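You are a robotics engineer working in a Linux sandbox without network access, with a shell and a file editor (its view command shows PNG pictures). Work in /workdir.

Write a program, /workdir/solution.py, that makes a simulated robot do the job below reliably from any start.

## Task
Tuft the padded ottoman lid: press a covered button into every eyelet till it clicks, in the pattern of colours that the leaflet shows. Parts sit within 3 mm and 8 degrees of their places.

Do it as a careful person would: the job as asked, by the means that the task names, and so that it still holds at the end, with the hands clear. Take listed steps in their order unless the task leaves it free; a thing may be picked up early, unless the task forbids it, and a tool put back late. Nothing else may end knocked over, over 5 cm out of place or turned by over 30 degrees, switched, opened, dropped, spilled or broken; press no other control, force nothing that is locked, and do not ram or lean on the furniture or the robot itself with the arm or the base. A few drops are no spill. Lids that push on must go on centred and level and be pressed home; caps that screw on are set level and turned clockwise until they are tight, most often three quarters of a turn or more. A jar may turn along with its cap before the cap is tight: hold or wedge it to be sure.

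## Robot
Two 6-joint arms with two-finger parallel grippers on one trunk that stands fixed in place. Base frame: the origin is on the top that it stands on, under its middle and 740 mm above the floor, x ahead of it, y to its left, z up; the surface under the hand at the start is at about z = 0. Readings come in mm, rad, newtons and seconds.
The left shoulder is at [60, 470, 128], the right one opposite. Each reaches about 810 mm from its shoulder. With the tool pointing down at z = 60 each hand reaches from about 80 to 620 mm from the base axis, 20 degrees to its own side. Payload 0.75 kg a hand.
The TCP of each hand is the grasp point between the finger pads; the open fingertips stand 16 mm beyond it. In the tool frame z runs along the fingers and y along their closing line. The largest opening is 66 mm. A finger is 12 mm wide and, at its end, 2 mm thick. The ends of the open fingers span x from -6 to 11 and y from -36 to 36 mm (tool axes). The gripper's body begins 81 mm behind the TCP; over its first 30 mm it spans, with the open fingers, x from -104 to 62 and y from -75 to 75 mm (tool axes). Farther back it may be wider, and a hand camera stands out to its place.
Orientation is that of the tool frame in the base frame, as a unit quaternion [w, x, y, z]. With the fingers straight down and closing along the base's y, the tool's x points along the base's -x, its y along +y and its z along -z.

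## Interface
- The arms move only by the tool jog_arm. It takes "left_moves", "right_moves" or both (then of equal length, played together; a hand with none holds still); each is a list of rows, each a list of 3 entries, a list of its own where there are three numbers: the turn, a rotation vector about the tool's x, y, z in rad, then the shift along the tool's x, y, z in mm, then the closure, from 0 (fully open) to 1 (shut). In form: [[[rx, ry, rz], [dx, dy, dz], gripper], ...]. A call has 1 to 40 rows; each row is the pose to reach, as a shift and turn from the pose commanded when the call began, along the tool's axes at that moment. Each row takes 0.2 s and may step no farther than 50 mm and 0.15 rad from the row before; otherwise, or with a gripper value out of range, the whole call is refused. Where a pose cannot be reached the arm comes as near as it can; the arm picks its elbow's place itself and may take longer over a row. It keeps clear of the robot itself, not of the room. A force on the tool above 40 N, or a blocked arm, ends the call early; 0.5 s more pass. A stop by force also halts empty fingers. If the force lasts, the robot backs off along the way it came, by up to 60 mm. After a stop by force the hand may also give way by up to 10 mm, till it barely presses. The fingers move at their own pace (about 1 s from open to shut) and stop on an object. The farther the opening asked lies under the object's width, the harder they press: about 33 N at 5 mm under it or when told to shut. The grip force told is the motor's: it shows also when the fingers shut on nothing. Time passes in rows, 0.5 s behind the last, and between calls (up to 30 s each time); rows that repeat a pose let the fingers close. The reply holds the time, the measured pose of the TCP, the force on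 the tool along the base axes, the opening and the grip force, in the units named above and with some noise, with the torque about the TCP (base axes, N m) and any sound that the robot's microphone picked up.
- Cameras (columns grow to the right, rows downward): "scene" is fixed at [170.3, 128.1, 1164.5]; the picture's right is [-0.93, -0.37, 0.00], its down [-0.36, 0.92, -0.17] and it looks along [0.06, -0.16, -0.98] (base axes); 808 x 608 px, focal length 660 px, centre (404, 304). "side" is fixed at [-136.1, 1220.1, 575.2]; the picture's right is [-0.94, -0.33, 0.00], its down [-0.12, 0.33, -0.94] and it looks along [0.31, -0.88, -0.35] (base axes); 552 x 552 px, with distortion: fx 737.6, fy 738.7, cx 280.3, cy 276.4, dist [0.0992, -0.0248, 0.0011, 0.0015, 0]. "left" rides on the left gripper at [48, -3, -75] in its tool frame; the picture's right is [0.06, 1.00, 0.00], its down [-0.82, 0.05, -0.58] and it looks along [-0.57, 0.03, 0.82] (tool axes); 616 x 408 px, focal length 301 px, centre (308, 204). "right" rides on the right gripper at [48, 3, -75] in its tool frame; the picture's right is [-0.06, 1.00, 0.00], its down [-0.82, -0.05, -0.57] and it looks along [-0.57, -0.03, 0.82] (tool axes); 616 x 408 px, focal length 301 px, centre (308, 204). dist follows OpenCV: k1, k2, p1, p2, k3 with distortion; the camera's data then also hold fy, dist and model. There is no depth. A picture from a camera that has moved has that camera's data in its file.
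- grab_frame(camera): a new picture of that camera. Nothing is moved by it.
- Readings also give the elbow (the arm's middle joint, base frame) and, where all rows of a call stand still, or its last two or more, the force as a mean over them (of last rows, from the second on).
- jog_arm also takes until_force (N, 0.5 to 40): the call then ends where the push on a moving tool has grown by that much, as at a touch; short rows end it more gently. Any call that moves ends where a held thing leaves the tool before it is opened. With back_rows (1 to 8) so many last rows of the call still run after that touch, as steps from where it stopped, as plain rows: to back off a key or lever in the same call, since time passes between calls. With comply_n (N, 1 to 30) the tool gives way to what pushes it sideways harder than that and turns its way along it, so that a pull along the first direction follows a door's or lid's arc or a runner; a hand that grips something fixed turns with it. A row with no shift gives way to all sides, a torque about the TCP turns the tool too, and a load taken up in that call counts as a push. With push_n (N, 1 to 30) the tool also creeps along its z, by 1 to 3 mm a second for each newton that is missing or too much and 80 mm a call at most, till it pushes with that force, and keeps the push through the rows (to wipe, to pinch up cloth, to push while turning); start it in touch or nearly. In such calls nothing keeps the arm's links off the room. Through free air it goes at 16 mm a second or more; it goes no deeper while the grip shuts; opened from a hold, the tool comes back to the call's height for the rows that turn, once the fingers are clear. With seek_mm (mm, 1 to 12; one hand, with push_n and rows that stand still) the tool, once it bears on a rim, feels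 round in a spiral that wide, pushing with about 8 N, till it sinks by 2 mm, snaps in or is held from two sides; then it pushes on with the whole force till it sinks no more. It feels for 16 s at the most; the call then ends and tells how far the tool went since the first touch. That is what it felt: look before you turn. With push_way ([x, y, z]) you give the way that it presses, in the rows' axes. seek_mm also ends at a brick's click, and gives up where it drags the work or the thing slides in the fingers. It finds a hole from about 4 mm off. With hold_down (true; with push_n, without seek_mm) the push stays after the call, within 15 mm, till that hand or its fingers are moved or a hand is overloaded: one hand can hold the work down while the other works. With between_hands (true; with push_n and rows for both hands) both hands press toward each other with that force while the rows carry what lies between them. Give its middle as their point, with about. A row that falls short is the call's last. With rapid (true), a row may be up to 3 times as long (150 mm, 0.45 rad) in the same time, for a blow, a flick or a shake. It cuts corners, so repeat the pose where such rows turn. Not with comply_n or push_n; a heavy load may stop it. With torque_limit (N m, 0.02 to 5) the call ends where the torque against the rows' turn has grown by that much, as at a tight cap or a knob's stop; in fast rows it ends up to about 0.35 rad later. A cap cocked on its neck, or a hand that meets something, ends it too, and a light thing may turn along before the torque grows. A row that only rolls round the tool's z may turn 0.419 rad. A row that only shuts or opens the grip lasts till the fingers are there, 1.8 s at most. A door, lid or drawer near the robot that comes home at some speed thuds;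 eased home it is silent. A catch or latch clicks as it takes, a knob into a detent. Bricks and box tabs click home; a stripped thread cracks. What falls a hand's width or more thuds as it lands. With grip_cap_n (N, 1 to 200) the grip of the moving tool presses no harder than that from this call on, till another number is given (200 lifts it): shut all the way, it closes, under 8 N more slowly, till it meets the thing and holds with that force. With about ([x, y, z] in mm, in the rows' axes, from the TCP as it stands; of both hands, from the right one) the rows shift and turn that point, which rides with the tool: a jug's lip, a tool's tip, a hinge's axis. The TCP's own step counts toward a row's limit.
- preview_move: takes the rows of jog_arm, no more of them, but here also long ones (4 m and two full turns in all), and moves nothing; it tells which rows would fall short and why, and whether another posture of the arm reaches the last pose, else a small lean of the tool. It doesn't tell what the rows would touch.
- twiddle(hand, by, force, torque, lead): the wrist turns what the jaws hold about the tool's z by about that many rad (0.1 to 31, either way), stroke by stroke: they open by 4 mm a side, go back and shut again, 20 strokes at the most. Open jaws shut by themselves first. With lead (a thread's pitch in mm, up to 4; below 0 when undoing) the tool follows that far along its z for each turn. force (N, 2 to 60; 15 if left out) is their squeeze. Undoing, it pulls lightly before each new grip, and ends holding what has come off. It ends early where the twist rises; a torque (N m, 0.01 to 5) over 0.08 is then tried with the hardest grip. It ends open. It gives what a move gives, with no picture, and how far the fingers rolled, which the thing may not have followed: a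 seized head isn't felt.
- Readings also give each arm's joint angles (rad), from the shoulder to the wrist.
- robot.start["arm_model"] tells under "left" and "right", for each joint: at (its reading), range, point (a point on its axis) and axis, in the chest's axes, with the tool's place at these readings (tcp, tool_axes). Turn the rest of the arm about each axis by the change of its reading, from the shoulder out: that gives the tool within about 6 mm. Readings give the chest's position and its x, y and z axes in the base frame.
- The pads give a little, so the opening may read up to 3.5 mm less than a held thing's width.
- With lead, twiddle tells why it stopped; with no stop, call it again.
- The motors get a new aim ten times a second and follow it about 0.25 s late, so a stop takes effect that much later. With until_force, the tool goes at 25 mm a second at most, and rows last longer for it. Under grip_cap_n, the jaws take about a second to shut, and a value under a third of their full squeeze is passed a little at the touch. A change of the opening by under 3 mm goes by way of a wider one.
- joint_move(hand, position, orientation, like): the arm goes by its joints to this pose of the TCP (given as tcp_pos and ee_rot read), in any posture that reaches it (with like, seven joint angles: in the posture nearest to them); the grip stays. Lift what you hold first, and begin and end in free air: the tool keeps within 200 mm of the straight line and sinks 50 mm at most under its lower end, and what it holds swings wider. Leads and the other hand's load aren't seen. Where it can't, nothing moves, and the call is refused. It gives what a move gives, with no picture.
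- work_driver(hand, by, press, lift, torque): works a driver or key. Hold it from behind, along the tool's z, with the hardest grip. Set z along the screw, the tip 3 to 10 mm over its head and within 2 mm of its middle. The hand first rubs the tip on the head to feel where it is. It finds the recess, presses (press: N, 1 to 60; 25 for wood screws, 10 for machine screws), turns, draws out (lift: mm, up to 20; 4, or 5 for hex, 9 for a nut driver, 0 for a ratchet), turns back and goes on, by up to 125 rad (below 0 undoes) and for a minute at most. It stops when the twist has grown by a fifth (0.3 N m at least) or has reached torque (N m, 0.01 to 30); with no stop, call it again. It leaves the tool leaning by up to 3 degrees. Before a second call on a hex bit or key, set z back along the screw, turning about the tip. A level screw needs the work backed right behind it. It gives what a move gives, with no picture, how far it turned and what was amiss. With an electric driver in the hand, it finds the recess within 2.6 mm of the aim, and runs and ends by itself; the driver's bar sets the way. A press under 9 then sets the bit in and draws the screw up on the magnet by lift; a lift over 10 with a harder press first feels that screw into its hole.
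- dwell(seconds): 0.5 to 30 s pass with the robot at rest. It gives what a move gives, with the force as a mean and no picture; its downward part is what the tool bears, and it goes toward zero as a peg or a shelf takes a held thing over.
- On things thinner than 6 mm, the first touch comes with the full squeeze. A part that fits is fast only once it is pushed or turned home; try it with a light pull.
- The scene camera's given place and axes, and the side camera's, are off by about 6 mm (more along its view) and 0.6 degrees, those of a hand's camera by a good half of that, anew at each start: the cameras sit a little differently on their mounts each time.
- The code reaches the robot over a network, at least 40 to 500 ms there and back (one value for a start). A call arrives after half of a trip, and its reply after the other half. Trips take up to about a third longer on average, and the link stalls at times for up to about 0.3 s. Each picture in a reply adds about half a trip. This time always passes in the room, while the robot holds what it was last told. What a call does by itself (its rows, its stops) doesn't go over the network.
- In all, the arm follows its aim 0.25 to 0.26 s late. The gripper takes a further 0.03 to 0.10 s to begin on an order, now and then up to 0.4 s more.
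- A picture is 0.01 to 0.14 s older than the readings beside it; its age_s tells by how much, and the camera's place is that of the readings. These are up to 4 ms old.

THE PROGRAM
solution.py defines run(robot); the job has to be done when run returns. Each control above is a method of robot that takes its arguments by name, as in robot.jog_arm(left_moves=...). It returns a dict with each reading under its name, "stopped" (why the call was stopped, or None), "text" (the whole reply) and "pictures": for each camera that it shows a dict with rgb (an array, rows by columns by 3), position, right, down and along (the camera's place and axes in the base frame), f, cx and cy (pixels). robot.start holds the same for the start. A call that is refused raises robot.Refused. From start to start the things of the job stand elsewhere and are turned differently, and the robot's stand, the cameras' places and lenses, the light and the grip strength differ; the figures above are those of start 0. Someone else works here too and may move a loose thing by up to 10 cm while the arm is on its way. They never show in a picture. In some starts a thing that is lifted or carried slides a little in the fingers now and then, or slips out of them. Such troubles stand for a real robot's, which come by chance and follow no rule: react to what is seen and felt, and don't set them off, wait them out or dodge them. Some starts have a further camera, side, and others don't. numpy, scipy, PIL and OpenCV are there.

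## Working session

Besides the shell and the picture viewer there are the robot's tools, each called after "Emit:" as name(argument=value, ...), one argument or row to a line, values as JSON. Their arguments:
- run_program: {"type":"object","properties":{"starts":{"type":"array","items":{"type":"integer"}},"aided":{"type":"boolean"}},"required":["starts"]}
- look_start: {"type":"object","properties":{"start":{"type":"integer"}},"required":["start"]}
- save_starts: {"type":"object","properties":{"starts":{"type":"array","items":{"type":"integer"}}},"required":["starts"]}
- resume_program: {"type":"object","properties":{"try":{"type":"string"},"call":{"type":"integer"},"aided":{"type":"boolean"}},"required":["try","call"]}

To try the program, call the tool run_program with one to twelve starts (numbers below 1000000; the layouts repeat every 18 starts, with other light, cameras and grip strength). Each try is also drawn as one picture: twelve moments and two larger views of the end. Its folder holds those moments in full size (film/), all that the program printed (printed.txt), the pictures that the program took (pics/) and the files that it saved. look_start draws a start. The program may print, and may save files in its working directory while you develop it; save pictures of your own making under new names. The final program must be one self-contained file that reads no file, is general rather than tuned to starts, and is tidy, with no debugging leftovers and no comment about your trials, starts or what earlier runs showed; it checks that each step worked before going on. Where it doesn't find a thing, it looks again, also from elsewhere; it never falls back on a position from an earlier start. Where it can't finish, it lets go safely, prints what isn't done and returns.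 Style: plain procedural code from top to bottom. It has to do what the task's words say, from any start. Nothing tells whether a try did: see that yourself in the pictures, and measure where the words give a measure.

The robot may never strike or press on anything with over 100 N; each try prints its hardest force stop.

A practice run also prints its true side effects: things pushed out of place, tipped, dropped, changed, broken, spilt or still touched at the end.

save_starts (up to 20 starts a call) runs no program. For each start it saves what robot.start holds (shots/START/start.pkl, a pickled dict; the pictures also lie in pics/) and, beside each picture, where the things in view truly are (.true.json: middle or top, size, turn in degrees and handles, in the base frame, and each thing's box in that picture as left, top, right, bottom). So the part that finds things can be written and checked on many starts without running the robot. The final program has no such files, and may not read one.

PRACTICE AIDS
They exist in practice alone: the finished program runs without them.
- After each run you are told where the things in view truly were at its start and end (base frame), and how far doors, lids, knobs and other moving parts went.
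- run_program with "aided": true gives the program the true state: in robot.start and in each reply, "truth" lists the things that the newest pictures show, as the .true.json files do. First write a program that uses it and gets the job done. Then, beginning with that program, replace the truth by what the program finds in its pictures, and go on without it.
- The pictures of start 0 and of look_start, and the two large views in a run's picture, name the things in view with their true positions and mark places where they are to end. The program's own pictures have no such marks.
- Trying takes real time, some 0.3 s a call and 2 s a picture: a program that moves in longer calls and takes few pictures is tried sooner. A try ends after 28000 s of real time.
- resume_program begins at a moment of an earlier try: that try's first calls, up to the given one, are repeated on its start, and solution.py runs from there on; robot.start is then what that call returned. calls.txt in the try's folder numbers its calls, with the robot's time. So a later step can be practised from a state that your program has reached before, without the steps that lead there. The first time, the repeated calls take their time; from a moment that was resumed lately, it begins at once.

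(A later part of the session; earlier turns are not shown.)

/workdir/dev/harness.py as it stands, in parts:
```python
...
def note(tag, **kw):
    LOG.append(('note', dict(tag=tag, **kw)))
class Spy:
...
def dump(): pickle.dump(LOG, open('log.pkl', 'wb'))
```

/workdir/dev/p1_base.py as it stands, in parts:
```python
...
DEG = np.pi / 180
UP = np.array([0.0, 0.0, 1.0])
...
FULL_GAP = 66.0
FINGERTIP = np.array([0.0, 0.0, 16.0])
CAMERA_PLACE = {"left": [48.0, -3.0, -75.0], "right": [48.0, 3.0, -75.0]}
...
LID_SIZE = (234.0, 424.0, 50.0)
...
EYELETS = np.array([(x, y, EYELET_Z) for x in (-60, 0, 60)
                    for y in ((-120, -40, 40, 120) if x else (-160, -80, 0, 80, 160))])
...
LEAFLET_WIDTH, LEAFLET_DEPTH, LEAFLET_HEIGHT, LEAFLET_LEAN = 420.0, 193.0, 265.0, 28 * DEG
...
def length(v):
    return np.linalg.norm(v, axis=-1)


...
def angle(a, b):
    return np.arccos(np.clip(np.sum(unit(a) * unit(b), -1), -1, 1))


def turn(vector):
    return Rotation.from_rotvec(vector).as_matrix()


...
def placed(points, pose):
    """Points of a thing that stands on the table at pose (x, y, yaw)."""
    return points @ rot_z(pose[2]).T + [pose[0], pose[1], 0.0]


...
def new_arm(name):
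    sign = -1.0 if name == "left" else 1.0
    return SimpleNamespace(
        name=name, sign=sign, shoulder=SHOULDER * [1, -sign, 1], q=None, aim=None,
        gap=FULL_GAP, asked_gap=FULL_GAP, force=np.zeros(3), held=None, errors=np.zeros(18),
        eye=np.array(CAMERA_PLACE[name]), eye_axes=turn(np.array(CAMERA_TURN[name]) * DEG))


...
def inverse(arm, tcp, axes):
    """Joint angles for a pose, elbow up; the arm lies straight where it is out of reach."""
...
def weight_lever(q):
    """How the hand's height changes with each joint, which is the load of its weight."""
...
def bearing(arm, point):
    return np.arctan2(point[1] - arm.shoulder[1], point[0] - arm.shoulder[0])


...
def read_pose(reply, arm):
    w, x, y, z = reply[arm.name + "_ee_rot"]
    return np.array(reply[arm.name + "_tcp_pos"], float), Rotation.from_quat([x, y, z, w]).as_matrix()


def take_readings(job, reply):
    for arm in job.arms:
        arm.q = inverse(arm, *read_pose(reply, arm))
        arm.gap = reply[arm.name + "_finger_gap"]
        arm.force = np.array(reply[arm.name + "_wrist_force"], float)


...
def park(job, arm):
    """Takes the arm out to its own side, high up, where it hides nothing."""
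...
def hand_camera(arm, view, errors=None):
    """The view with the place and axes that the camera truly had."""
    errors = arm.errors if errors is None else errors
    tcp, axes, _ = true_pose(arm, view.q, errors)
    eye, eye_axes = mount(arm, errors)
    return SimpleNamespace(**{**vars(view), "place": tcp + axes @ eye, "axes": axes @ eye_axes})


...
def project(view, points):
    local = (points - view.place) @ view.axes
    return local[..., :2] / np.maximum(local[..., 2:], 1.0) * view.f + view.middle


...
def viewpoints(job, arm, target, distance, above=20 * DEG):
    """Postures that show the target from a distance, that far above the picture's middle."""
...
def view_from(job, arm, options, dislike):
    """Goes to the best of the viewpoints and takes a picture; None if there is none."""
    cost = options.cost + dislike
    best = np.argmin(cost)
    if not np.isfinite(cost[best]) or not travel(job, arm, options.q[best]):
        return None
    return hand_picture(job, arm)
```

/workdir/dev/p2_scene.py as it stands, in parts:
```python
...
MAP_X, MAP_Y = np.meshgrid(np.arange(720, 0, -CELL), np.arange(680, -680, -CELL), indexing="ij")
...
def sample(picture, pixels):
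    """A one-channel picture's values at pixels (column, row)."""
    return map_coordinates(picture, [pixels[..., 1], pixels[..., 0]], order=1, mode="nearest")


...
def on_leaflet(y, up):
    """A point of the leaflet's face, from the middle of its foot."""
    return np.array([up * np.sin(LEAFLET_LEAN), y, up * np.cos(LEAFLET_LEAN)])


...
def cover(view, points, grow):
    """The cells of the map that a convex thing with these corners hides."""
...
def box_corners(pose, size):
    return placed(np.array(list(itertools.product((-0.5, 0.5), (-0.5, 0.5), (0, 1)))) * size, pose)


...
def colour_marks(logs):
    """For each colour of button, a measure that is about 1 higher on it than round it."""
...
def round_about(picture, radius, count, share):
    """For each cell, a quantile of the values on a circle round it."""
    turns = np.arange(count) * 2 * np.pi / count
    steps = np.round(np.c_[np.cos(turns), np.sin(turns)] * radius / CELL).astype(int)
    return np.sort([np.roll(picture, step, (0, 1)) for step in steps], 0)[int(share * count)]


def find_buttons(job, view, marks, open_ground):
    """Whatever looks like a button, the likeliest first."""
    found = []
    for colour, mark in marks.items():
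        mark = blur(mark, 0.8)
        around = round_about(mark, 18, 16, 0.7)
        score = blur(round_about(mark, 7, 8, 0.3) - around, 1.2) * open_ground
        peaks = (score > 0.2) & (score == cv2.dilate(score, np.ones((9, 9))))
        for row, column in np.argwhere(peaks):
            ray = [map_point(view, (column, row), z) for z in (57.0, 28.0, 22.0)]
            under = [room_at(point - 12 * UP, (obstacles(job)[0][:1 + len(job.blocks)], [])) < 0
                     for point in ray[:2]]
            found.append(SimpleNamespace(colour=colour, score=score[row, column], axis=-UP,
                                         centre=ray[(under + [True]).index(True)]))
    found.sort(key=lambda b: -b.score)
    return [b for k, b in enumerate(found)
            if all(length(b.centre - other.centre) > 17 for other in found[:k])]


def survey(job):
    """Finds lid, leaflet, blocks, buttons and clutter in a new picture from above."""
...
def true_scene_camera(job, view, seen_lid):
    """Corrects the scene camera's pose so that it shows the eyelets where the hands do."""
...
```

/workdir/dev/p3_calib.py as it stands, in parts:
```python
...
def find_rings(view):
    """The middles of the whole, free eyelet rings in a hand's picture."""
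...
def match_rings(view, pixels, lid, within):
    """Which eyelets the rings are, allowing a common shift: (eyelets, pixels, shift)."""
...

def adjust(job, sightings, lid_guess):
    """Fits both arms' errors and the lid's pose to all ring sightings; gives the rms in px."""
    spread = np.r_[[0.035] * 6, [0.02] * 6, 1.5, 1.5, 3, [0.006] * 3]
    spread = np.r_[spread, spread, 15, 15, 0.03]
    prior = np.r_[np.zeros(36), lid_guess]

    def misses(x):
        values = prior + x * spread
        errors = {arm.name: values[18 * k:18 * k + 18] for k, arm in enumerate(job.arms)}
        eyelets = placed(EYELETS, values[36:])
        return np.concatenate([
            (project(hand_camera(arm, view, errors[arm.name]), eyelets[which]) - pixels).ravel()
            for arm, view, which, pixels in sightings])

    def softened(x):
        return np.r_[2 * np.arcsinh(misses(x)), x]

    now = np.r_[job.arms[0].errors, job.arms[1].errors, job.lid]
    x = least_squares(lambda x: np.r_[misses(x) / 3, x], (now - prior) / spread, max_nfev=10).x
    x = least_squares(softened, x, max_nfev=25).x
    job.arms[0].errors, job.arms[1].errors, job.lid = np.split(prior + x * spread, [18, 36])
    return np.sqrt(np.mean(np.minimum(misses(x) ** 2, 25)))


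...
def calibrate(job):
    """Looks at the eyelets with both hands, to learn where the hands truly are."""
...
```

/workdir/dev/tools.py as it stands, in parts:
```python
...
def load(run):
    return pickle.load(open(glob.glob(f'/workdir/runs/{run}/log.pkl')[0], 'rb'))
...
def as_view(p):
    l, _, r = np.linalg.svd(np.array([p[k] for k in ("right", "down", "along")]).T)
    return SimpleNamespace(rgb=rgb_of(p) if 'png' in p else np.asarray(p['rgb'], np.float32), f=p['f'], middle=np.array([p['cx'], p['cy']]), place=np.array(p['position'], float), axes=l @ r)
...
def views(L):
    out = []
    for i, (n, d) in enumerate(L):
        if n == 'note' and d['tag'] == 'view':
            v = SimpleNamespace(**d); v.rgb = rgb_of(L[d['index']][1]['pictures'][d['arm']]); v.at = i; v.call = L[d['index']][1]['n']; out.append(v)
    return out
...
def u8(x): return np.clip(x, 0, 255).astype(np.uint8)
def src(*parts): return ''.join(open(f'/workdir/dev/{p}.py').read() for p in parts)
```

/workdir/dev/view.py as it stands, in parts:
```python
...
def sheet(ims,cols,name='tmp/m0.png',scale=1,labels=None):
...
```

View /workdir/tmp/m0.png

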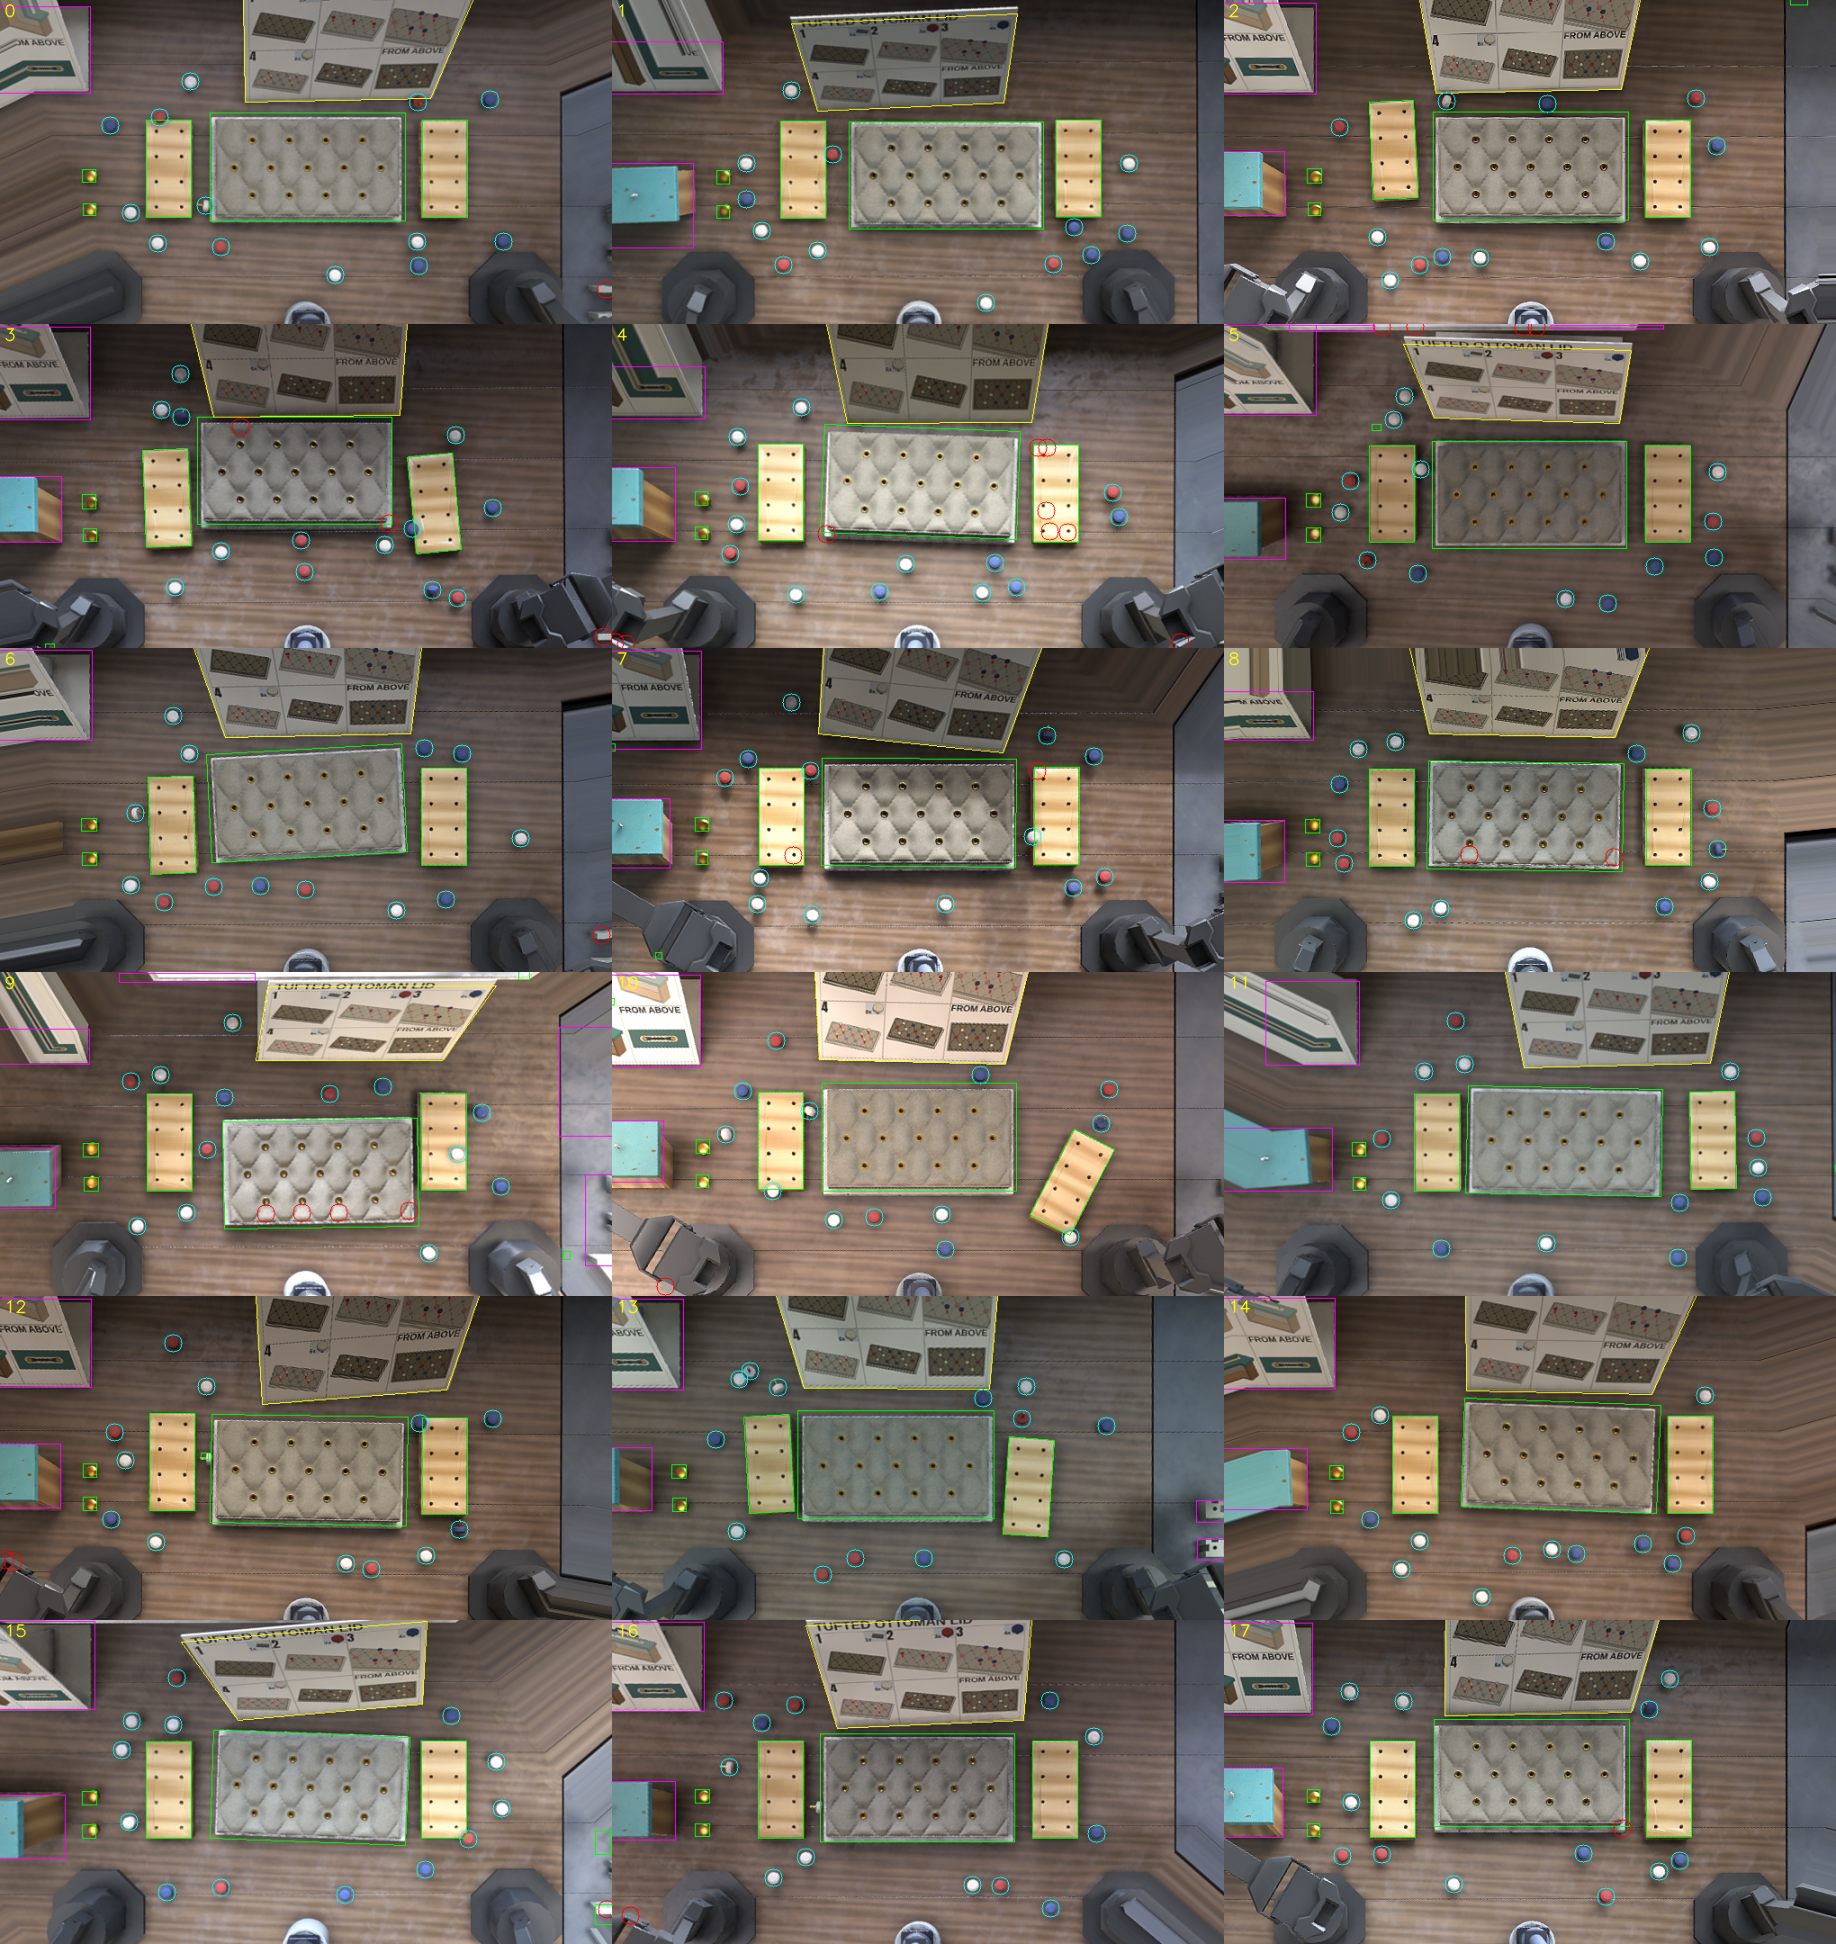

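```bash
cd /workdir; python3 - <<'E'
s=open('dev/p2_scene.py').read()
def rep(a,b,cnt=1):
    global s
    assert s.count(a)>=1,a
    s=s.replace(a,b)
rep("round_about(mark, 7, 8, 0.3)","round_about(mark, 6, 8, 0.3)")
rep('''    rim = cover(view, box_corners(lid, LID_SIZE - np.array([8, 8, 0])), 0) \\
        & ~cover(view, box_corners(lid, (190, 380, 50))[1::2], 0)
    buttons = find_buttons(job, view, colour_marks(logs), ground & ~rim)''','''    rim = cover(view, box_corners(lid, LID_SIZE - np.array([0, 0, 20])), 1) \\
        & ~cover(view, box_corners(lid, (200, 390, 50))[1::2], 0)
    marks = colour_marks(logs)
    marks["white"] *= ~rim
    buttons = find_buttons(job, view, marks, ground & (np.abs(MAP_Y) < 620) & (MAP_X < 690))''')
open('dev/p2_scene.py','w').write(s)
E
python3 tmp/t3.py | cut -c1-150
cat > dev/c1.py <<'E'


def run(robot):
    spy = Spy(robot)
    try: collect(spy)
    except Exception: traceback.print_exc()
    dump()
def collect(robot):
    job = SimpleNamespace(robot=robot, arms=[new_arm('left'), new_arm('right')], aim_lost={'left', 'right'}, clutter=[], seated=np.zeros(13, bool), lid=None, scene=None, loose=[])
    take_readings(job, robot.start)
    for arm in job.arms: arm.aim = read_pose(robot.start, arm)
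    T = robot.truth
    for arm in job.arms: park(job, arm)
    view = survey(job); seen = job.lid
    calibrate(job)
    true_scene_camera(job, view, seen)
    survey(job)
    lid = [t for t in T if 'lid' in t['name']][0]
    print('\nlid', job.lid[:2] - lid['centre'][:2], job.lid[2] / DEG, lid['yaw'], 't', robot.t)
    note('job', lid=job.lid, leaflet=job.leaflet, blocks=job.blocks, clutter=job.clutter, scene=job.scene, loose=[vars(b) for b in job.loose], errors=[a.errors for a in job.arms])
    for arm in job.arms[::-1]:
        if arm.name == 'right':
            for dist, up in ((230, 22), (300, 20)):
                target = placed(on_leaflet(-140, 70), job.leaflet)
                o = viewpoints(job, arm, target, dist, up * DEG)
                view_from(job, arm, o, angle(o.sight, placed(np.array([np.cos(LEAFLET_LEAN), 0, -np.sin(LEAFLET_LEAN)]), [0, 0, job.leaflet[2]])) / (5 * DEG)); note('leaf', leaflet=job.leaflet)
        mine = sorted([b for b in job.loose[:13] if b.centre[1] * arm.sign <= 0], key=lambda b: bearing(arm, b.centre))
        for b in mine:
            t = min([t for t in T if t['name'] == 'covered button'], key=lambda t: length(b.centre - t['centre']))
            o = viewpoints(job, arm, b.centre, 175)
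            v = view_from(job, arm, o, angle(o.sight, -UP) / (8 * DEG) + np.abs(o.heading) / (60 * DEG))
            note('button', truth=t, b=vars(b), kind=0, ok=v is not None)
            o = viewpoints(job, arm, b.centre, 150, 14 * DEG)
            v2 = view_from(job, arm, o, np.abs(o.lean - 22 * DEG) / (5 * DEG) + np.abs(o.heading) / (30 * DEG))
            note('button', truth=t, b=vars(b), kind=1, ok=v2 is not None)
            if v is None or v2 is None: print('no view', b.centre, v is None, v2 is None)
        park(job, arm)
    print('t', robot.t)
E
cat dev/p1_base.py dev/p2_scene.py dev/p3_calib.py dev/harness.py dev/c1.py > solution.py
```

```text
0 1.8s lid [  8. -12.] n 13 bbbbrrrwwwwww err 2.0 7.1 minscore 0.76 false [('w', 0.22)] 2 [[1.0, -3.0], [1.0, 2.0]] []
1 1.6s lid [ 5. -3.] n 13 bbbbrrrwwwwww err 2.2 3.6 minscore 0.74 false [('w', 0.27)] 2 [[2.0, -2.0]] [[-0.0, 1.0, 1]]
2 1.5s lid [ 5. 10.] n 13 bbbbrrrwwwwww err 1.0 4.5 minscore 0.71 false [('w', 0.35), ('w', 0.28)] 2 [[1.0, 0.0], [1.0, -1.0]] []
3 1.6s lid [6. 2.] n 13 bbbbrrrwwwwww err 4.1 10.0 minscore 0.64 false [('w', 0.35), ('w', 0.21), ('w', 0.2)] 2 [[2.0, -2.0], [-1.0, 1.0]] []
4 1.7s lid [ 1. -3.] n 13 bbbbrrrwwwwww err 1.4 6.1 minscore 0.79 false [('w', 0.69), ('w', 0.67), ('w', 0.42), ('w', 0.36)] 2 [[2.0, 1.0]] [[3.0, -1.
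5 1.6s lid [ 1. -2.] n 13 bbbbrrrwwwwww err 2.2 7.8 minscore 0.87 false [('w', 0.22)] 2 [[-2.0, 2.0], [-2.0, -1.0]] []
6 1.6s lid [-7.  9.] n 13 bbbbrrrwwwwww err 2.0 8.1 minscore 0.80 false [('w', 0.24)] 2 [[-0.0, 2.0], [1.0, -1.0]] []
7 1.6s lid [7. 9.] n 13 bbbbrrrwwwwww err 2.0 8.9 minscore 0.65 false [('w', 0.46), ('w', 0.39), ('w', 0.33), ('w', 0.26)] 2 [[1.0, -1.0]] [[2.0, -1.0
8 1.6s lid [-10.  -3.] n 13 bbbbrrrwwwwww err 2.2 10.4 minscore 0.79 false [('w', 0.46), ('w', 0.22)] 2 [[-1.0, 3.0], [-0.0, -2.0]] []
9 1.6s lid [-4. -4.] n 13 bbbbrrrwwwwww err 1.4 3.6 minscore 0.81 false [('w', 0.49), ('w', 0.26), ('w', 0.26), ('w', 0.24)] 2 [[-3.0, -2.0], [-2.0, -
10 1.7s lid [ 8. 10.] n 13 bbbbrrrwwwwww err 2.2 10.0 minscore 0.73 false [('w', 0.27)] 2 [[1.0, 0.0], [2.0, -2.0]] []
11 1.7s lid [ 6. 19.] n 13 bbbbrrrwwwwww err 3.6 5.1 minscore 0.77 false [('w', 0.25)] 2 [[2.0, -1.0], [-3.0, 2.0]] []
12 1.6s lid [10. -7.] n 13 bbbbrrrwwwwww err 3.2 11.7 minscore 0.78 false [('w', 0.3)] 2 [[2.0, 1.0]] [[1.0, -2.0, 0]]
13 1.5s lid [-11.   4.] n 13 bbbbrrrwwwwww err 2.8 7.2 minscore 0.68 false [('w', 0.21)] 2 [[2.0, -1.0], [2.0, 3.0]] []
14 1.6s lid [-2. -2.] n 13 bbbbrrrwwwwww err 1.4 4.2 minscore 0.74 false [('w', 0.3)] 2 [[1.0, 0.0], [1.0, -2.0]] []
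15 1.5s lid [ -0. -17.] n 13 bbbbrrrwwwwww err 2.2 3.6 minscore 0.77 false [('w', 0.3)] 2 [[-2.0, 2.0], [-1.0, -1.0]] []
16 1.7s lid [-6. 10.] n 13 bbbbrrrwwwwww err 1.0 10.0 minscore 0.71 false [('w', 0.35)] 2 [[-1.0, 1.0]] [[0.0, 0.0, 0]]
17 1.6s lid [20. -6.] n 13 bbbbrrrwwwwww err 2.2 10.0 minscore 0.84 false [('w', 0.29)] 2 [[2.0, -3.0]] [[2.0, 1.0, 0]]
```

Emit:
run_program(
  starts=[0],
  aided=true,
)

```text
start 0: the program ran to its end; ended at 231 s after 101 calls; force stops 0; side effects: none; picture: runs/009_start0/film.png
truly, at the start (base frame, mm): padded ottoman lid middle [345.0, 0.0, 25.0], turned -90.0 degrees; covered button middle [458.0, 324.0, 20.0], turned 129.0 degrees; covered button middle [110.0, -63.0, 15.0], turned 82.0 degrees; covered button middle [173.0, 191.0, 15.0], turned -50.0 degrees; covered button middle [265.0, 231.0, 13.0], turned -12.0 degrees; covered button middle [495.0, -251.0, 16.0], turned -127.0 degrees; covered button middle [537.0, 257.0, 15.0], turned -40.0 degrees; covered button middle [247.0, 390.0, 15.0], turned -150.0 degrees; covered button middle [130.0, -248.0, 15.0], turned 120.0 degrees; covered button middle [185.0, -436.0, 15.0], turned 69.0 degrees; covered button middle [441.0, 435.0, 15.0], turned -166.0 degrees; covered button middle [499.0, -406.0, 15.0], turned -172.0 degrees; covered button middle [183.0, -245.0, 15.0], turned -64.0 degrees; covered button middle [180.0, 330.0, 15.0], turned -116.0 degrees; button block middle [345.0, -305.0, 11.0], turned -90.0 degrees; button block middle [345.0, 305.0, 11.0], turned -90.0 degrees
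truly, at the end (base frame, mm): padded ottoman lid middle [345.0, 0.0, 25.0], turned -90.0 degrees; covered button middle [458.0, 324.0, 20.0], turned 129.0 degrees; covered button middle [110.0, -63.0, 15.0], turned 82.0 degrees; covered button middle [173.0, 191.0, 15.0], turned -50.0 degrees; covered button middle [265.0, 231.0, 13.0], turned -12.0 degrees; covered button middle [495.0, -251.0, 16.0], turned -127.0 degrees; covered button middle [537.0, 257.0, 15.0], turned -40.0 degrees; covered button middle [247.0, 390.0, 15.0], turned -150.0 degrees; covered button middle [130.0, -248.0, 15.0], turned 120.0 degrees; covered button middle [185.0, -436.0, 15.0], turned 69.0 degrees; covered button middle [441.0, 435.0, 15.0], turned -166.0 degrees; covered button middle [499.0, -406.0, 15.0], turned -172.0 degrees; covered button middle [183.0, -245.0, 15.0], turned -64.0 degrees; covered button middle [180.0, 330.0, 15.0], turned -116.0 degrees; painted drawer middle [290.0, 700.0, 85.0], turned -90.0 degrees; corner block middle [160.0, -700.0, 18.0], turned -180.0 degrees
left 8 0.11; left 10 0.14; left 9 0.13; left 9 0.21; left 7 0.25; left 8 0.51; left 7 0.55; right 7 0.52; right 9 0.5; right 9 0.49; right 10 0.57; right 7 0.57; right 9 0.62; right 4 0.61; 
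lid [-0.24 -4.34] -0.7172426966805336 -90.0 t 102.8
t 230.8
```

```bash
cd /workdir; cat > tmp/t4.py <<'E'
import sys; sys.path.insert(0,'/workdir/dev')
from tools import *
exec(src('p1_base','p2_scene','p3_calib'))
L=load(sys.argv[1]); V=views(L)
ims=[]
for h in ('left','right'):
    C=[v for v in V if v.arm==h][:7]
    med=np.median([v.rgb for v in C],0); ims.append(u8(med[110:240,160:470]))
sheet(ims,2,'tmp/m1.png',scale=3)
ims=[];lab=[]
for i,(n,d) in enumerate(L):
    if n=='note' and d['tag']=='button' and d['ok']:
        v=[v for v in V if v.at<i][-1]
        c=project(v,d['b']['centre']); im=cv2.getRectSubPix(v.rgb,(140,140),tuple(c.tolist()))
        ims.append(u8(im)); lab.append(str(d['truth']['tilt']))
sheet(ims,8,'tmp/m0.png',scale=1.6,labels=lab)
E
python3 tmp/t4.py 009_start0
```

```text
(no output)
```

View /workdir/tmp/m0.png

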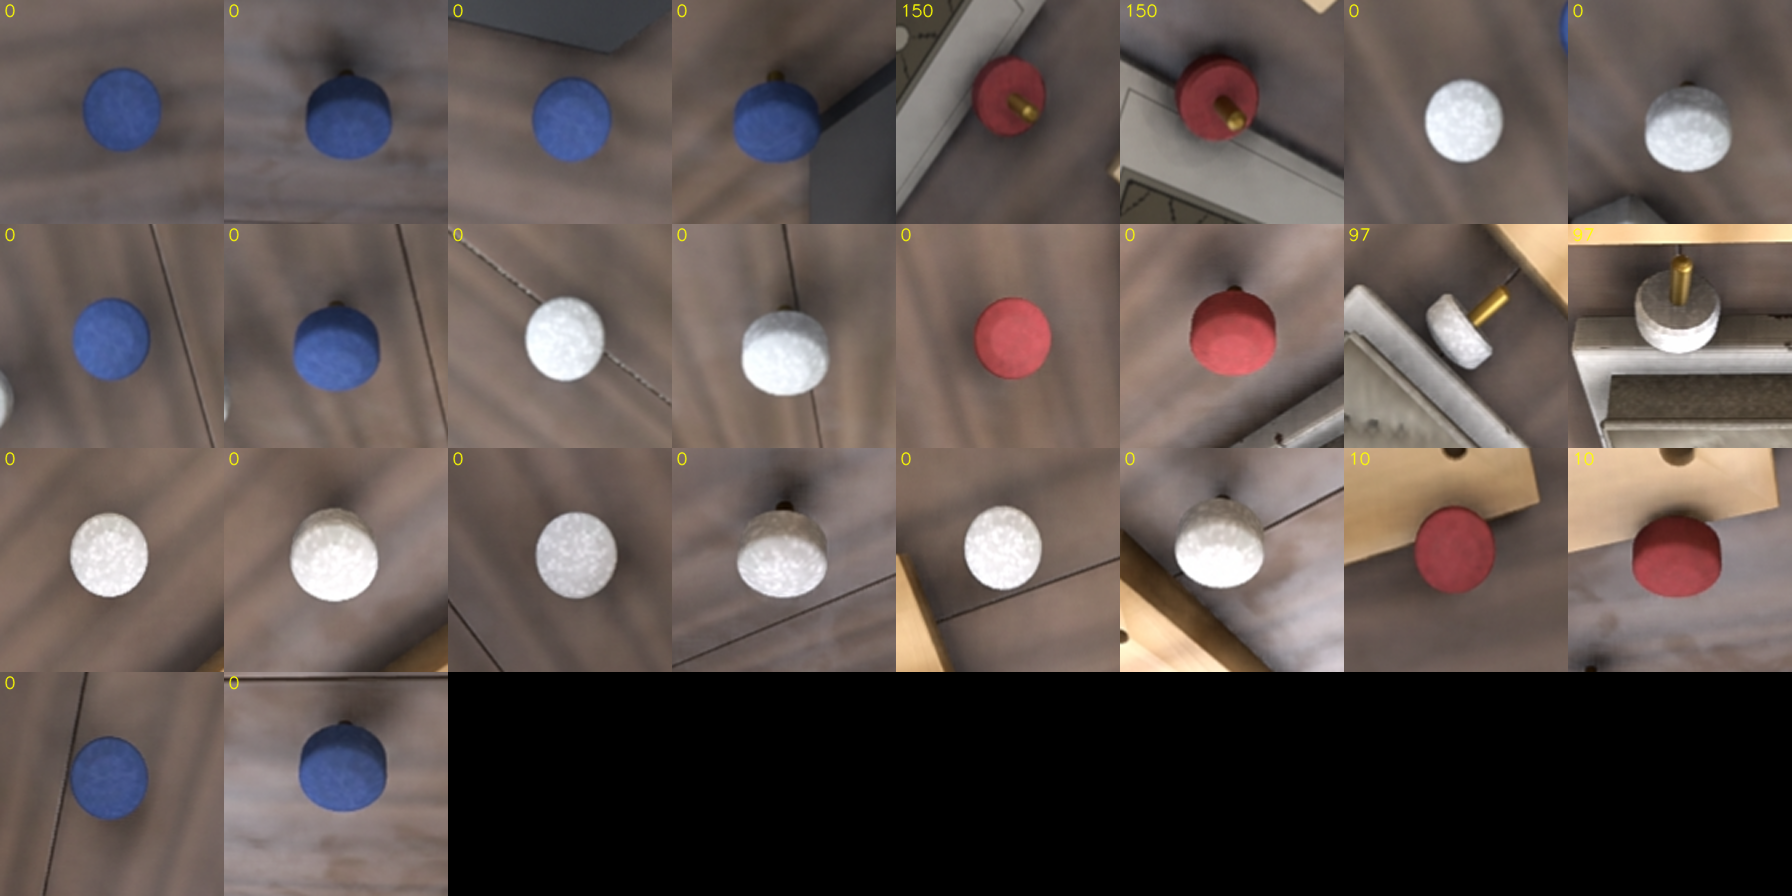

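View /workdir/tmp/m1.png

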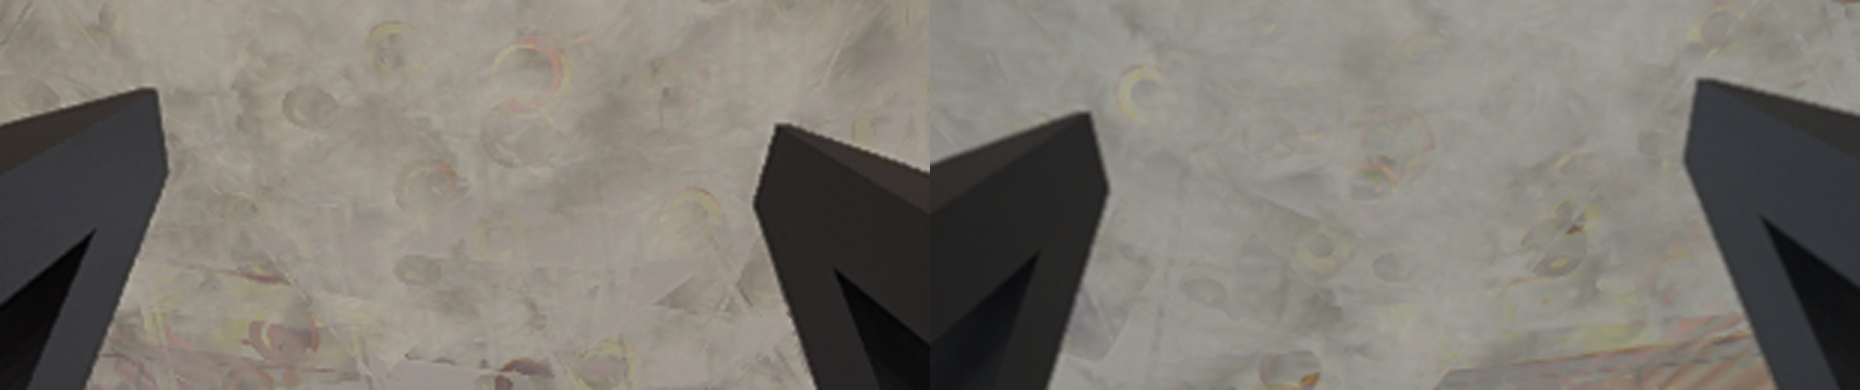

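```bash
cd /workdir; python3 - <<'E'
s=open('dev/p3_calib.py').read()
s=s.replace('''def adjust(job,''','''def place_camera(arm, views):
    """Finds where the camera sits on the hand, from the tips of the open fingers."""
    grey = np.median([view.rgb.mean(-1) for view in views], 0)
    camera = SimpleNamespace(f=views[0].f, middle=views[0].middle,
                             place=np.array(CAMERA_PLACE[arm.name]), axes=arm.eye_axes)
    corners = np.array([(6, side * FULL_GAP / 2, FINGERTIP[2]) for side in (-1, 1)])
    window = np.stack(np.meshgrid(*[np.arange(-28, 28, 0.25)] * 2), -1)
    seen = []
    for side, expected in zip((-1, 1), project(camera, corners)):
        patch = sample(grey, expected + window)
        dark = patch < np.mean(np.percentile(patch, (5, 70)))
        parts, stats = cv2.connectedComponentsWithStats(dark.astype(np.uint8))[1:3]
        finger = window[parts == 1 + stats[1:, cv2.CC_STAT_AREA].argmax()]
        seen.append(expected + finger[np.argmin(finger @ [side, 1.0])] - [side * 0.6, 0.6])

    def misses(place):
        return (project(SimpleNamespace(**{**vars(camera), "place": place}), corners) - seen).ravel()

    fit = least_squares(misses, camera.place)
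    if length(fit.fun) < 4 and length(fit.x - camera.place) < 10:
        arm.eye = fit.x


def adjust(job,''')
open('dev/p3_calib.py','w').write(s)
E
cat > tmp/t5.py <<'E'
import sys; sys.path.insert(0,'/workdir/dev')
from tools import *
exec(src('p1_base','p2_scene','p3_calib'))
D={'left':[],'right':[]}
for k in range(18):
    s=pickle.load(open(f'shots/{k}/start.pkl','rb'))
    for h in D:
        a=new_arm(h); place_camera(a,[as_view(s['pictures'][h])]); d=a.eye-CAMERA_PLACE[h]
        if d.any(): D[h].append(d)
for h in D: print(h,len(D[h]),np.median(D[h],0),np.mean(D[h],0),np.std(D[h],0),D[h][0])
L=load(sys.argv[1]); V=views(L)
J=[d for n,d in L if n=='note' and d['tag']=='job'][0]
job=SimpleNamespace(arms=[new_arm('left'),new_arm('right')],lid=J['lid'])
S=[]
for a in job.arms:
    C=[v for v in V if v.arm==a.name][:7]
    a.errors=J['errors'][a.name=='right']
    for v in C:
        v=hand_camera(a,v); w,p,_=match_rings(v,find_rings(v),job.lid,35); S.append((a,v,w,p))
    place_camera(a,C); print(a.eye-CAMERA_PLACE[a.name])
t=time.time(); print(adjust(job,S,V[0].lid),time.time()-t, job.lid[:2], job.lid[2]/DEG)
for a in job.arms: print(a.errors[:12]/DEG,a.errors[12:15],a.errors[15:]/DEG)
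for a,v,w,p in S:
    e=project(hand_camera(a,v),placed(EYELETS,job.lid)[w])-p; print(a.name,v.q,e.mean(0),e.std(0))
E
python3 tmp/t5.py 009_start0; head -30 runs/009_start0/calls.txt | cut -c1-150
```

```text
left 8 [-1.97  0.45 -0.33] [-2.97 -0.21 -0.59] [2.97 2.79 2.55] [-2.41 -1.9   1.42]
right 7 [-1.7  -1.12 -2.31] [-0.88 -0.04 -1.87] [2.64 2.29 2.74] [-2.37 -2.18 -1.08]
[-2.47 -1.93  1.54]
[-2.27 -2.18 -1.3 ]
0.5848611648052184 2.1926915645599365 [347.    -5.51] -0.5342021233806209
[-0.87  0.62 -1.02  3.43 -1.21 -1.6  -0.    0.71 -1.3   4.71 -0.76 -0.  ] [0.03 0.89 0.62] [0.   0.68 0.05]
[-0.4  -0.02 -0.31 -1.35  0.33 -3.57 -0.    0.38 -1.53  4.14  0.53 -0.  ] [ 0.03 -0.96  1.37] [ 0.03  0.46 -0.1 ]
left [ 0.95  0.49  1.2  -0.    1.55  0.  ] [ 0.31 -0.25] [0.23 0.48]
left [ 1.09  0.29  1.27 -0.14  1.57  1.17] [0.13 0.07] [0.19 0.61]
left [ 1.37  0.07  1.81 -0.63  0.93  1.17] [-0.07  0.06] [0.4  0.37]
left [ 0.95  0.55  0.91 -0.06  1.96  0.03] [-0.58  0.01] [0.2  0.46]
left [ 0.76  0.31  1.29  0.19  1.48 -1.27] [0.29 0.14] [0.12 0.34]
left [ 0.97  0.38  1.22 -0.22  1.52 -1.7 ] [ 0.3  -0.38] [0.36 0.54]
left [ 0.93  0.31  1.53  0.18  0.84 -0.46] [-0.25 -0.08] [0.35 0.17]
right [0.95 0.44 1.28 0.   1.52 0.01] [-0.38 -0.24] [0.26 0.62]
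right [ 1.07  0.27  1.3  -0.05  1.53  1.21] [0.05 0.53] [0.64 0.51]
right [ 1.37  0.07  1.81 -0.55  0.91  1.19] [ 0.01 -0.03] [0.34 0.57]
right [0.95 0.53 0.94 0.03 1.93 0.07] [ 1.23 -0.43] [0.29 0.47]
right [ 0.76  0.28  1.33  0.26  1.43 -1.23] [-0.18  0.29] [0.1  0.31]
right [ 0.95  0.35  1.28 -0.15  1.47 -1.68] [-0.55 -0.33] [0.4  0.75]
right [ 0.92  0.28  1.57  0.27  0.79 -0.44] [ 0.36 -0.69] [0.63 0.08]
1 5.3 s jog_arm
2 6.5 s joint_move
3 11.1 s jog_arm
4 12.3 s joint_move
5 12.8 s grab_frame
6 19.5 s jog_arm
7 21.4 s jog_arm
8 21.8 s grab_frame
9 25.3 s jog_arm
10 25.8 s grab_frame
11 29.0 s jog_arm
12 29.4 s grab_frame
13 33.4 s jog_arm
14 33.8 s grab_frame
15 38.1 s jog_arm
16 38.6 s grab_frame
17 41.8 s jog_arm
18 42.2 s grab_frame
19 47.6 s jog_arm
20 48.1 s grab_frame
21 55.0 s jog_arm
22 57.0 s jog_arm
23 62.5 s jog_arm
24 63.6 s jog_arm
25 64.1 s grab_frame
26 68.2 s jog_arm
27 68.8 s grab_frame
28 72.5 s jog_arm
29 72.9 s grab_frame
30 77.5 s jog_arm
```

```bash
cd /workdir; cat > tmp/t6.py <<'E'
import sys; sys.path.insert(0,'/workdir/dev')
from tools import *
exec(src('p1_base','p2_scene','p3_calib'))
L=load(sys.argv[1]); V=views(L)
J=[d for n,d in L if n=='note' and d['tag']=='job'][0]
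job=SimpleNamespace(arms=[new_arm('left'),new_arm('right')],lid=J['lid'])
M=[(i,d) for i,(n,d) in enumerate(L) if n=='note' and d['tag']=='move']
for a in job.arms:
    C=[v for v in V if v.arm==a.name]
    a.errors=J['errors'][a.name=='right']
    b=new_arm(a.name); place_camera(b,C[:7])
    for v in C:
        v=hand_camera(a,v); w,p,_=match_rings(v,find_rings(v),job.lid,35)
        if len(w)<5: continue
        P=placed(EYELETS,[345,0,0])[w]
        def cam(x): return SimpleNamespace(f=v.f,middle=v.middle,place=v.place+x[:3],axes=turn(x[3:]/200)@v.axes)
        r=least_squares(lambda x:(project(cam(x),P)-p).ravel(),np.zeros(6)); c=cam(r.x)
        R=c.axes@b.eye_axes.T; tcp=c.place-R@b.eye
        m=[d for i,d in M if i<v.at][-1]; prev=m['stops'][-2] if len(m['stops'])>1 else m['q0']
        print(a.name[0],len(w),'%.2f'%np.sqrt(np.mean(r.fun**2)),'dq',(inverse(a,tcp,R)-v.q)/DEG,'lev',weight_lever(v.q)[1:5],'dir',np.sign(m['stops'][-1]-prev).astype(int),'q5 %.1f'%v.q[5])
E
python3 tmp/t6.py 009_start0
```

```text
l 8 0.06 dq [-0.99 -1.51  1.94  3.37 -1.55 -1.07] lev [-1.21 -0.73 -0.    0.02] dir [ 1  1 -1  1 -1  1] q5 0.0
l 10 0.08 dq [-0.41 -1.17  1.24  2.97 -1.03 -0.67] lev [-1.11 -0.75 -0.02 -0.  ] dir [ 1 -1  1 -1  1  1] q5 1.2
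l 9 0.13 dq [-0.39 -0.9   1.18  2.58 -0.84 -0.48] lev [-0.98 -0.78 -0.08 -0.04] dir [ 1 -1  1 -1 -1  1] q5 1.2
l 9 0.06 dq [-1.   -1.69  2.14  3.5  -1.47 -1.16] lev [-1.21 -0.7  -0.01  0.05] dir [-1  1 -1  1  1 -1] q5 0.0
l 7 0.07 dq [-1.36 -1.07  1.25  3.52 -1.08 -1.57] lev [-1.13 -0.76  0.03 -0.01] dir [-1 -1  1  1 -1 -1] q5 -1.3
l 8 0.07 dq [-1.24 -0.66  0.47  3.22 -0.54 -1.56] lev [-1.17 -0.75 -0.04 -0.  ] dir [ 1  1 -1 -1  1 -1] q5 -1.7
l 7 0.13 dq [-1.07 -1.21  1.51  3.45 -1.31 -1.44] lev [-1.17 -0.8   0.02 -0.08] dir [-1 -1  1  1 -1  1] q5 -0.5
r 9 0.09 dq [ 0.29 -0.18  0.18 -1.83  0.6  -3.44] lev [-1.18 -0.73  0.    0.02] dir [ 1  1 -1  1 -1  1] q5 0.0
r 9 0.06 dq [ 0.91  0.52 -0.6  -2.4   1.15 -2.84] lev [-1.1  -0.76 -0.01 -0.01] dir [ 1 -1  1 -1  1  1] q5 1.2
r 9 0.07 dq [ 0.42  0.2   0.37 -2.44  0.66 -3.  ] lev [-0.98 -0.78 -0.07 -0.05] dir [ 1 -1  1 -1 -1 -1] q5 1.2
r 10 0.07 dq [ 0.48 -0.13 -0.06 -1.78  0.82 -3.49] lev [-1.21 -0.7   0.    0.04] dir [-1  1 -1  1  1 -1] q5 0.1
r 7 0.06 dq [-0.16  0.5  -0.64 -1.    1.2  -3.79] lev [-1.12 -0.77  0.05 -0.02] dir [-1 -1  1  1 -1 -1] q5 -1.2
r 9 0.05 dq [-0.23  0.91 -1.61 -1.26  1.86 -4.11] lev [-1.15 -0.76 -0.03 -0.01] dir [ 1  1 -1 -1  1 -1] q5 -1.7
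```

```bash
cd /workdir; cat > tmp/t7.py <<'E'
import sys; sys.path.insert(0,'/workdir/dev')
from tools import *
exec(src('p1_base','p2_scene','p3_calib'))
for run in sys.argv[1:]:
  L=load(run); V=views(L)
  J=[d for n,d in L if n=='note' and d['tag']=='job'][0]
  lid=[t for t in L[0][1]['truth'] if 'lid' in t['name']][0]
  for h in ('left','right'):
    a=new_arm(h); C=[v for v in V if v.arm==h]
    a.errors=J['errors'][h=='right']; a.eye=C[-1].eye
    S=[]
    for v in C:
        v=hand_camera(a,v); w,p,_=match_rings(v,find_rings(v),J['lid'],35)
        if len(w)>=4: S.append((v,w,p))
    b=new_arm(h); place_camera(b,C[:7]); tipeye=b.eye.copy()
    for free in (0.01,1):
      sp=np.r_[[.035]*6,[.02]*6,3,3,3,[.01]*3,[4]*3,.02,0.03*free]
      def res(x):
        y=x*sp; b.eye=CAMERA_PLACE[h]+y[18:21]
        P=placed(EYELETS,[*lid['centre'][:2],J['lid'][2]+y[21]])
        out=[]
        for v,w,p in S:
            c=hand_camera(b,v,y[:18]); c.f=v.f*(1+y[22]); out.append((project(c,P[w])-p).ravel()/0.3)
        return np.r_[np.concatenate(out),x]
      r=least_squares(res,np.zeros(23)); y=r.x*sp
      print(run,h,len(S),'rms %.2f'%(0.3*np.sqrt(np.mean(r.fun[:-23]**2))),y[:12]/DEG,y[12:15],'tw',y[15:18]/DEG,'eye',y[18:21],'eye-tip',CAMERA_PLACE[h]+y[18:21]-tipeye,'f %.3f'%y[22])
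E
python3 tmp/t7.py 009_start0
```

```text
009_start0 left 8 rms 0.33 [-1.    0.73 -1.6   3.46 -0.97 -1.4   0.    0.55 -1.95  3.27  0.83  0.  ] [-2.16  4.63  3.23] tw [0.06 0.09 0.11] eye [-0.79 -1.99  2.03] eye-tip [ 1.68 -0.06  0.48] f -0.000
009_start0 left 8 rms 0.33 [-1.    0.72 -1.59  3.46 -0.97 -1.4   0.    0.55 -1.94  3.29  0.85  0.  ] [-2.16  4.63  3.21] tw [0.06 0.09 0.11] eye [-0.82 -1.99  2.05] eye-tip [ 1.65 -0.06  0.51] f -0.000
009_start0 right 7 rms 0.45 [-0.04  1.24 -0.22 -1.25  0.99 -3.24  0.    0.7  -0.31  3.82  1.73  0.  ] [1.49 2.88 2.56] tw [ 0.07 -0.48 -0.26] eye [ 0.09 -1.78 -2.77] eye-tip [ 2.36  0.4  -1.46] f -0.000
009_start0 right 7 rms 0.45 [-0.04  1.16 -0.09 -1.26  0.98 -3.23 -0.    0.65 -0.19  3.88  1.79 -0.  ] [1.57 3.01 2.51] tw [ 0.07 -0.49 -0.26] eye [-0.16 -1.79 -2.5 ] eye-tip [ 2.11  0.38 -1.19] f -0.002
```

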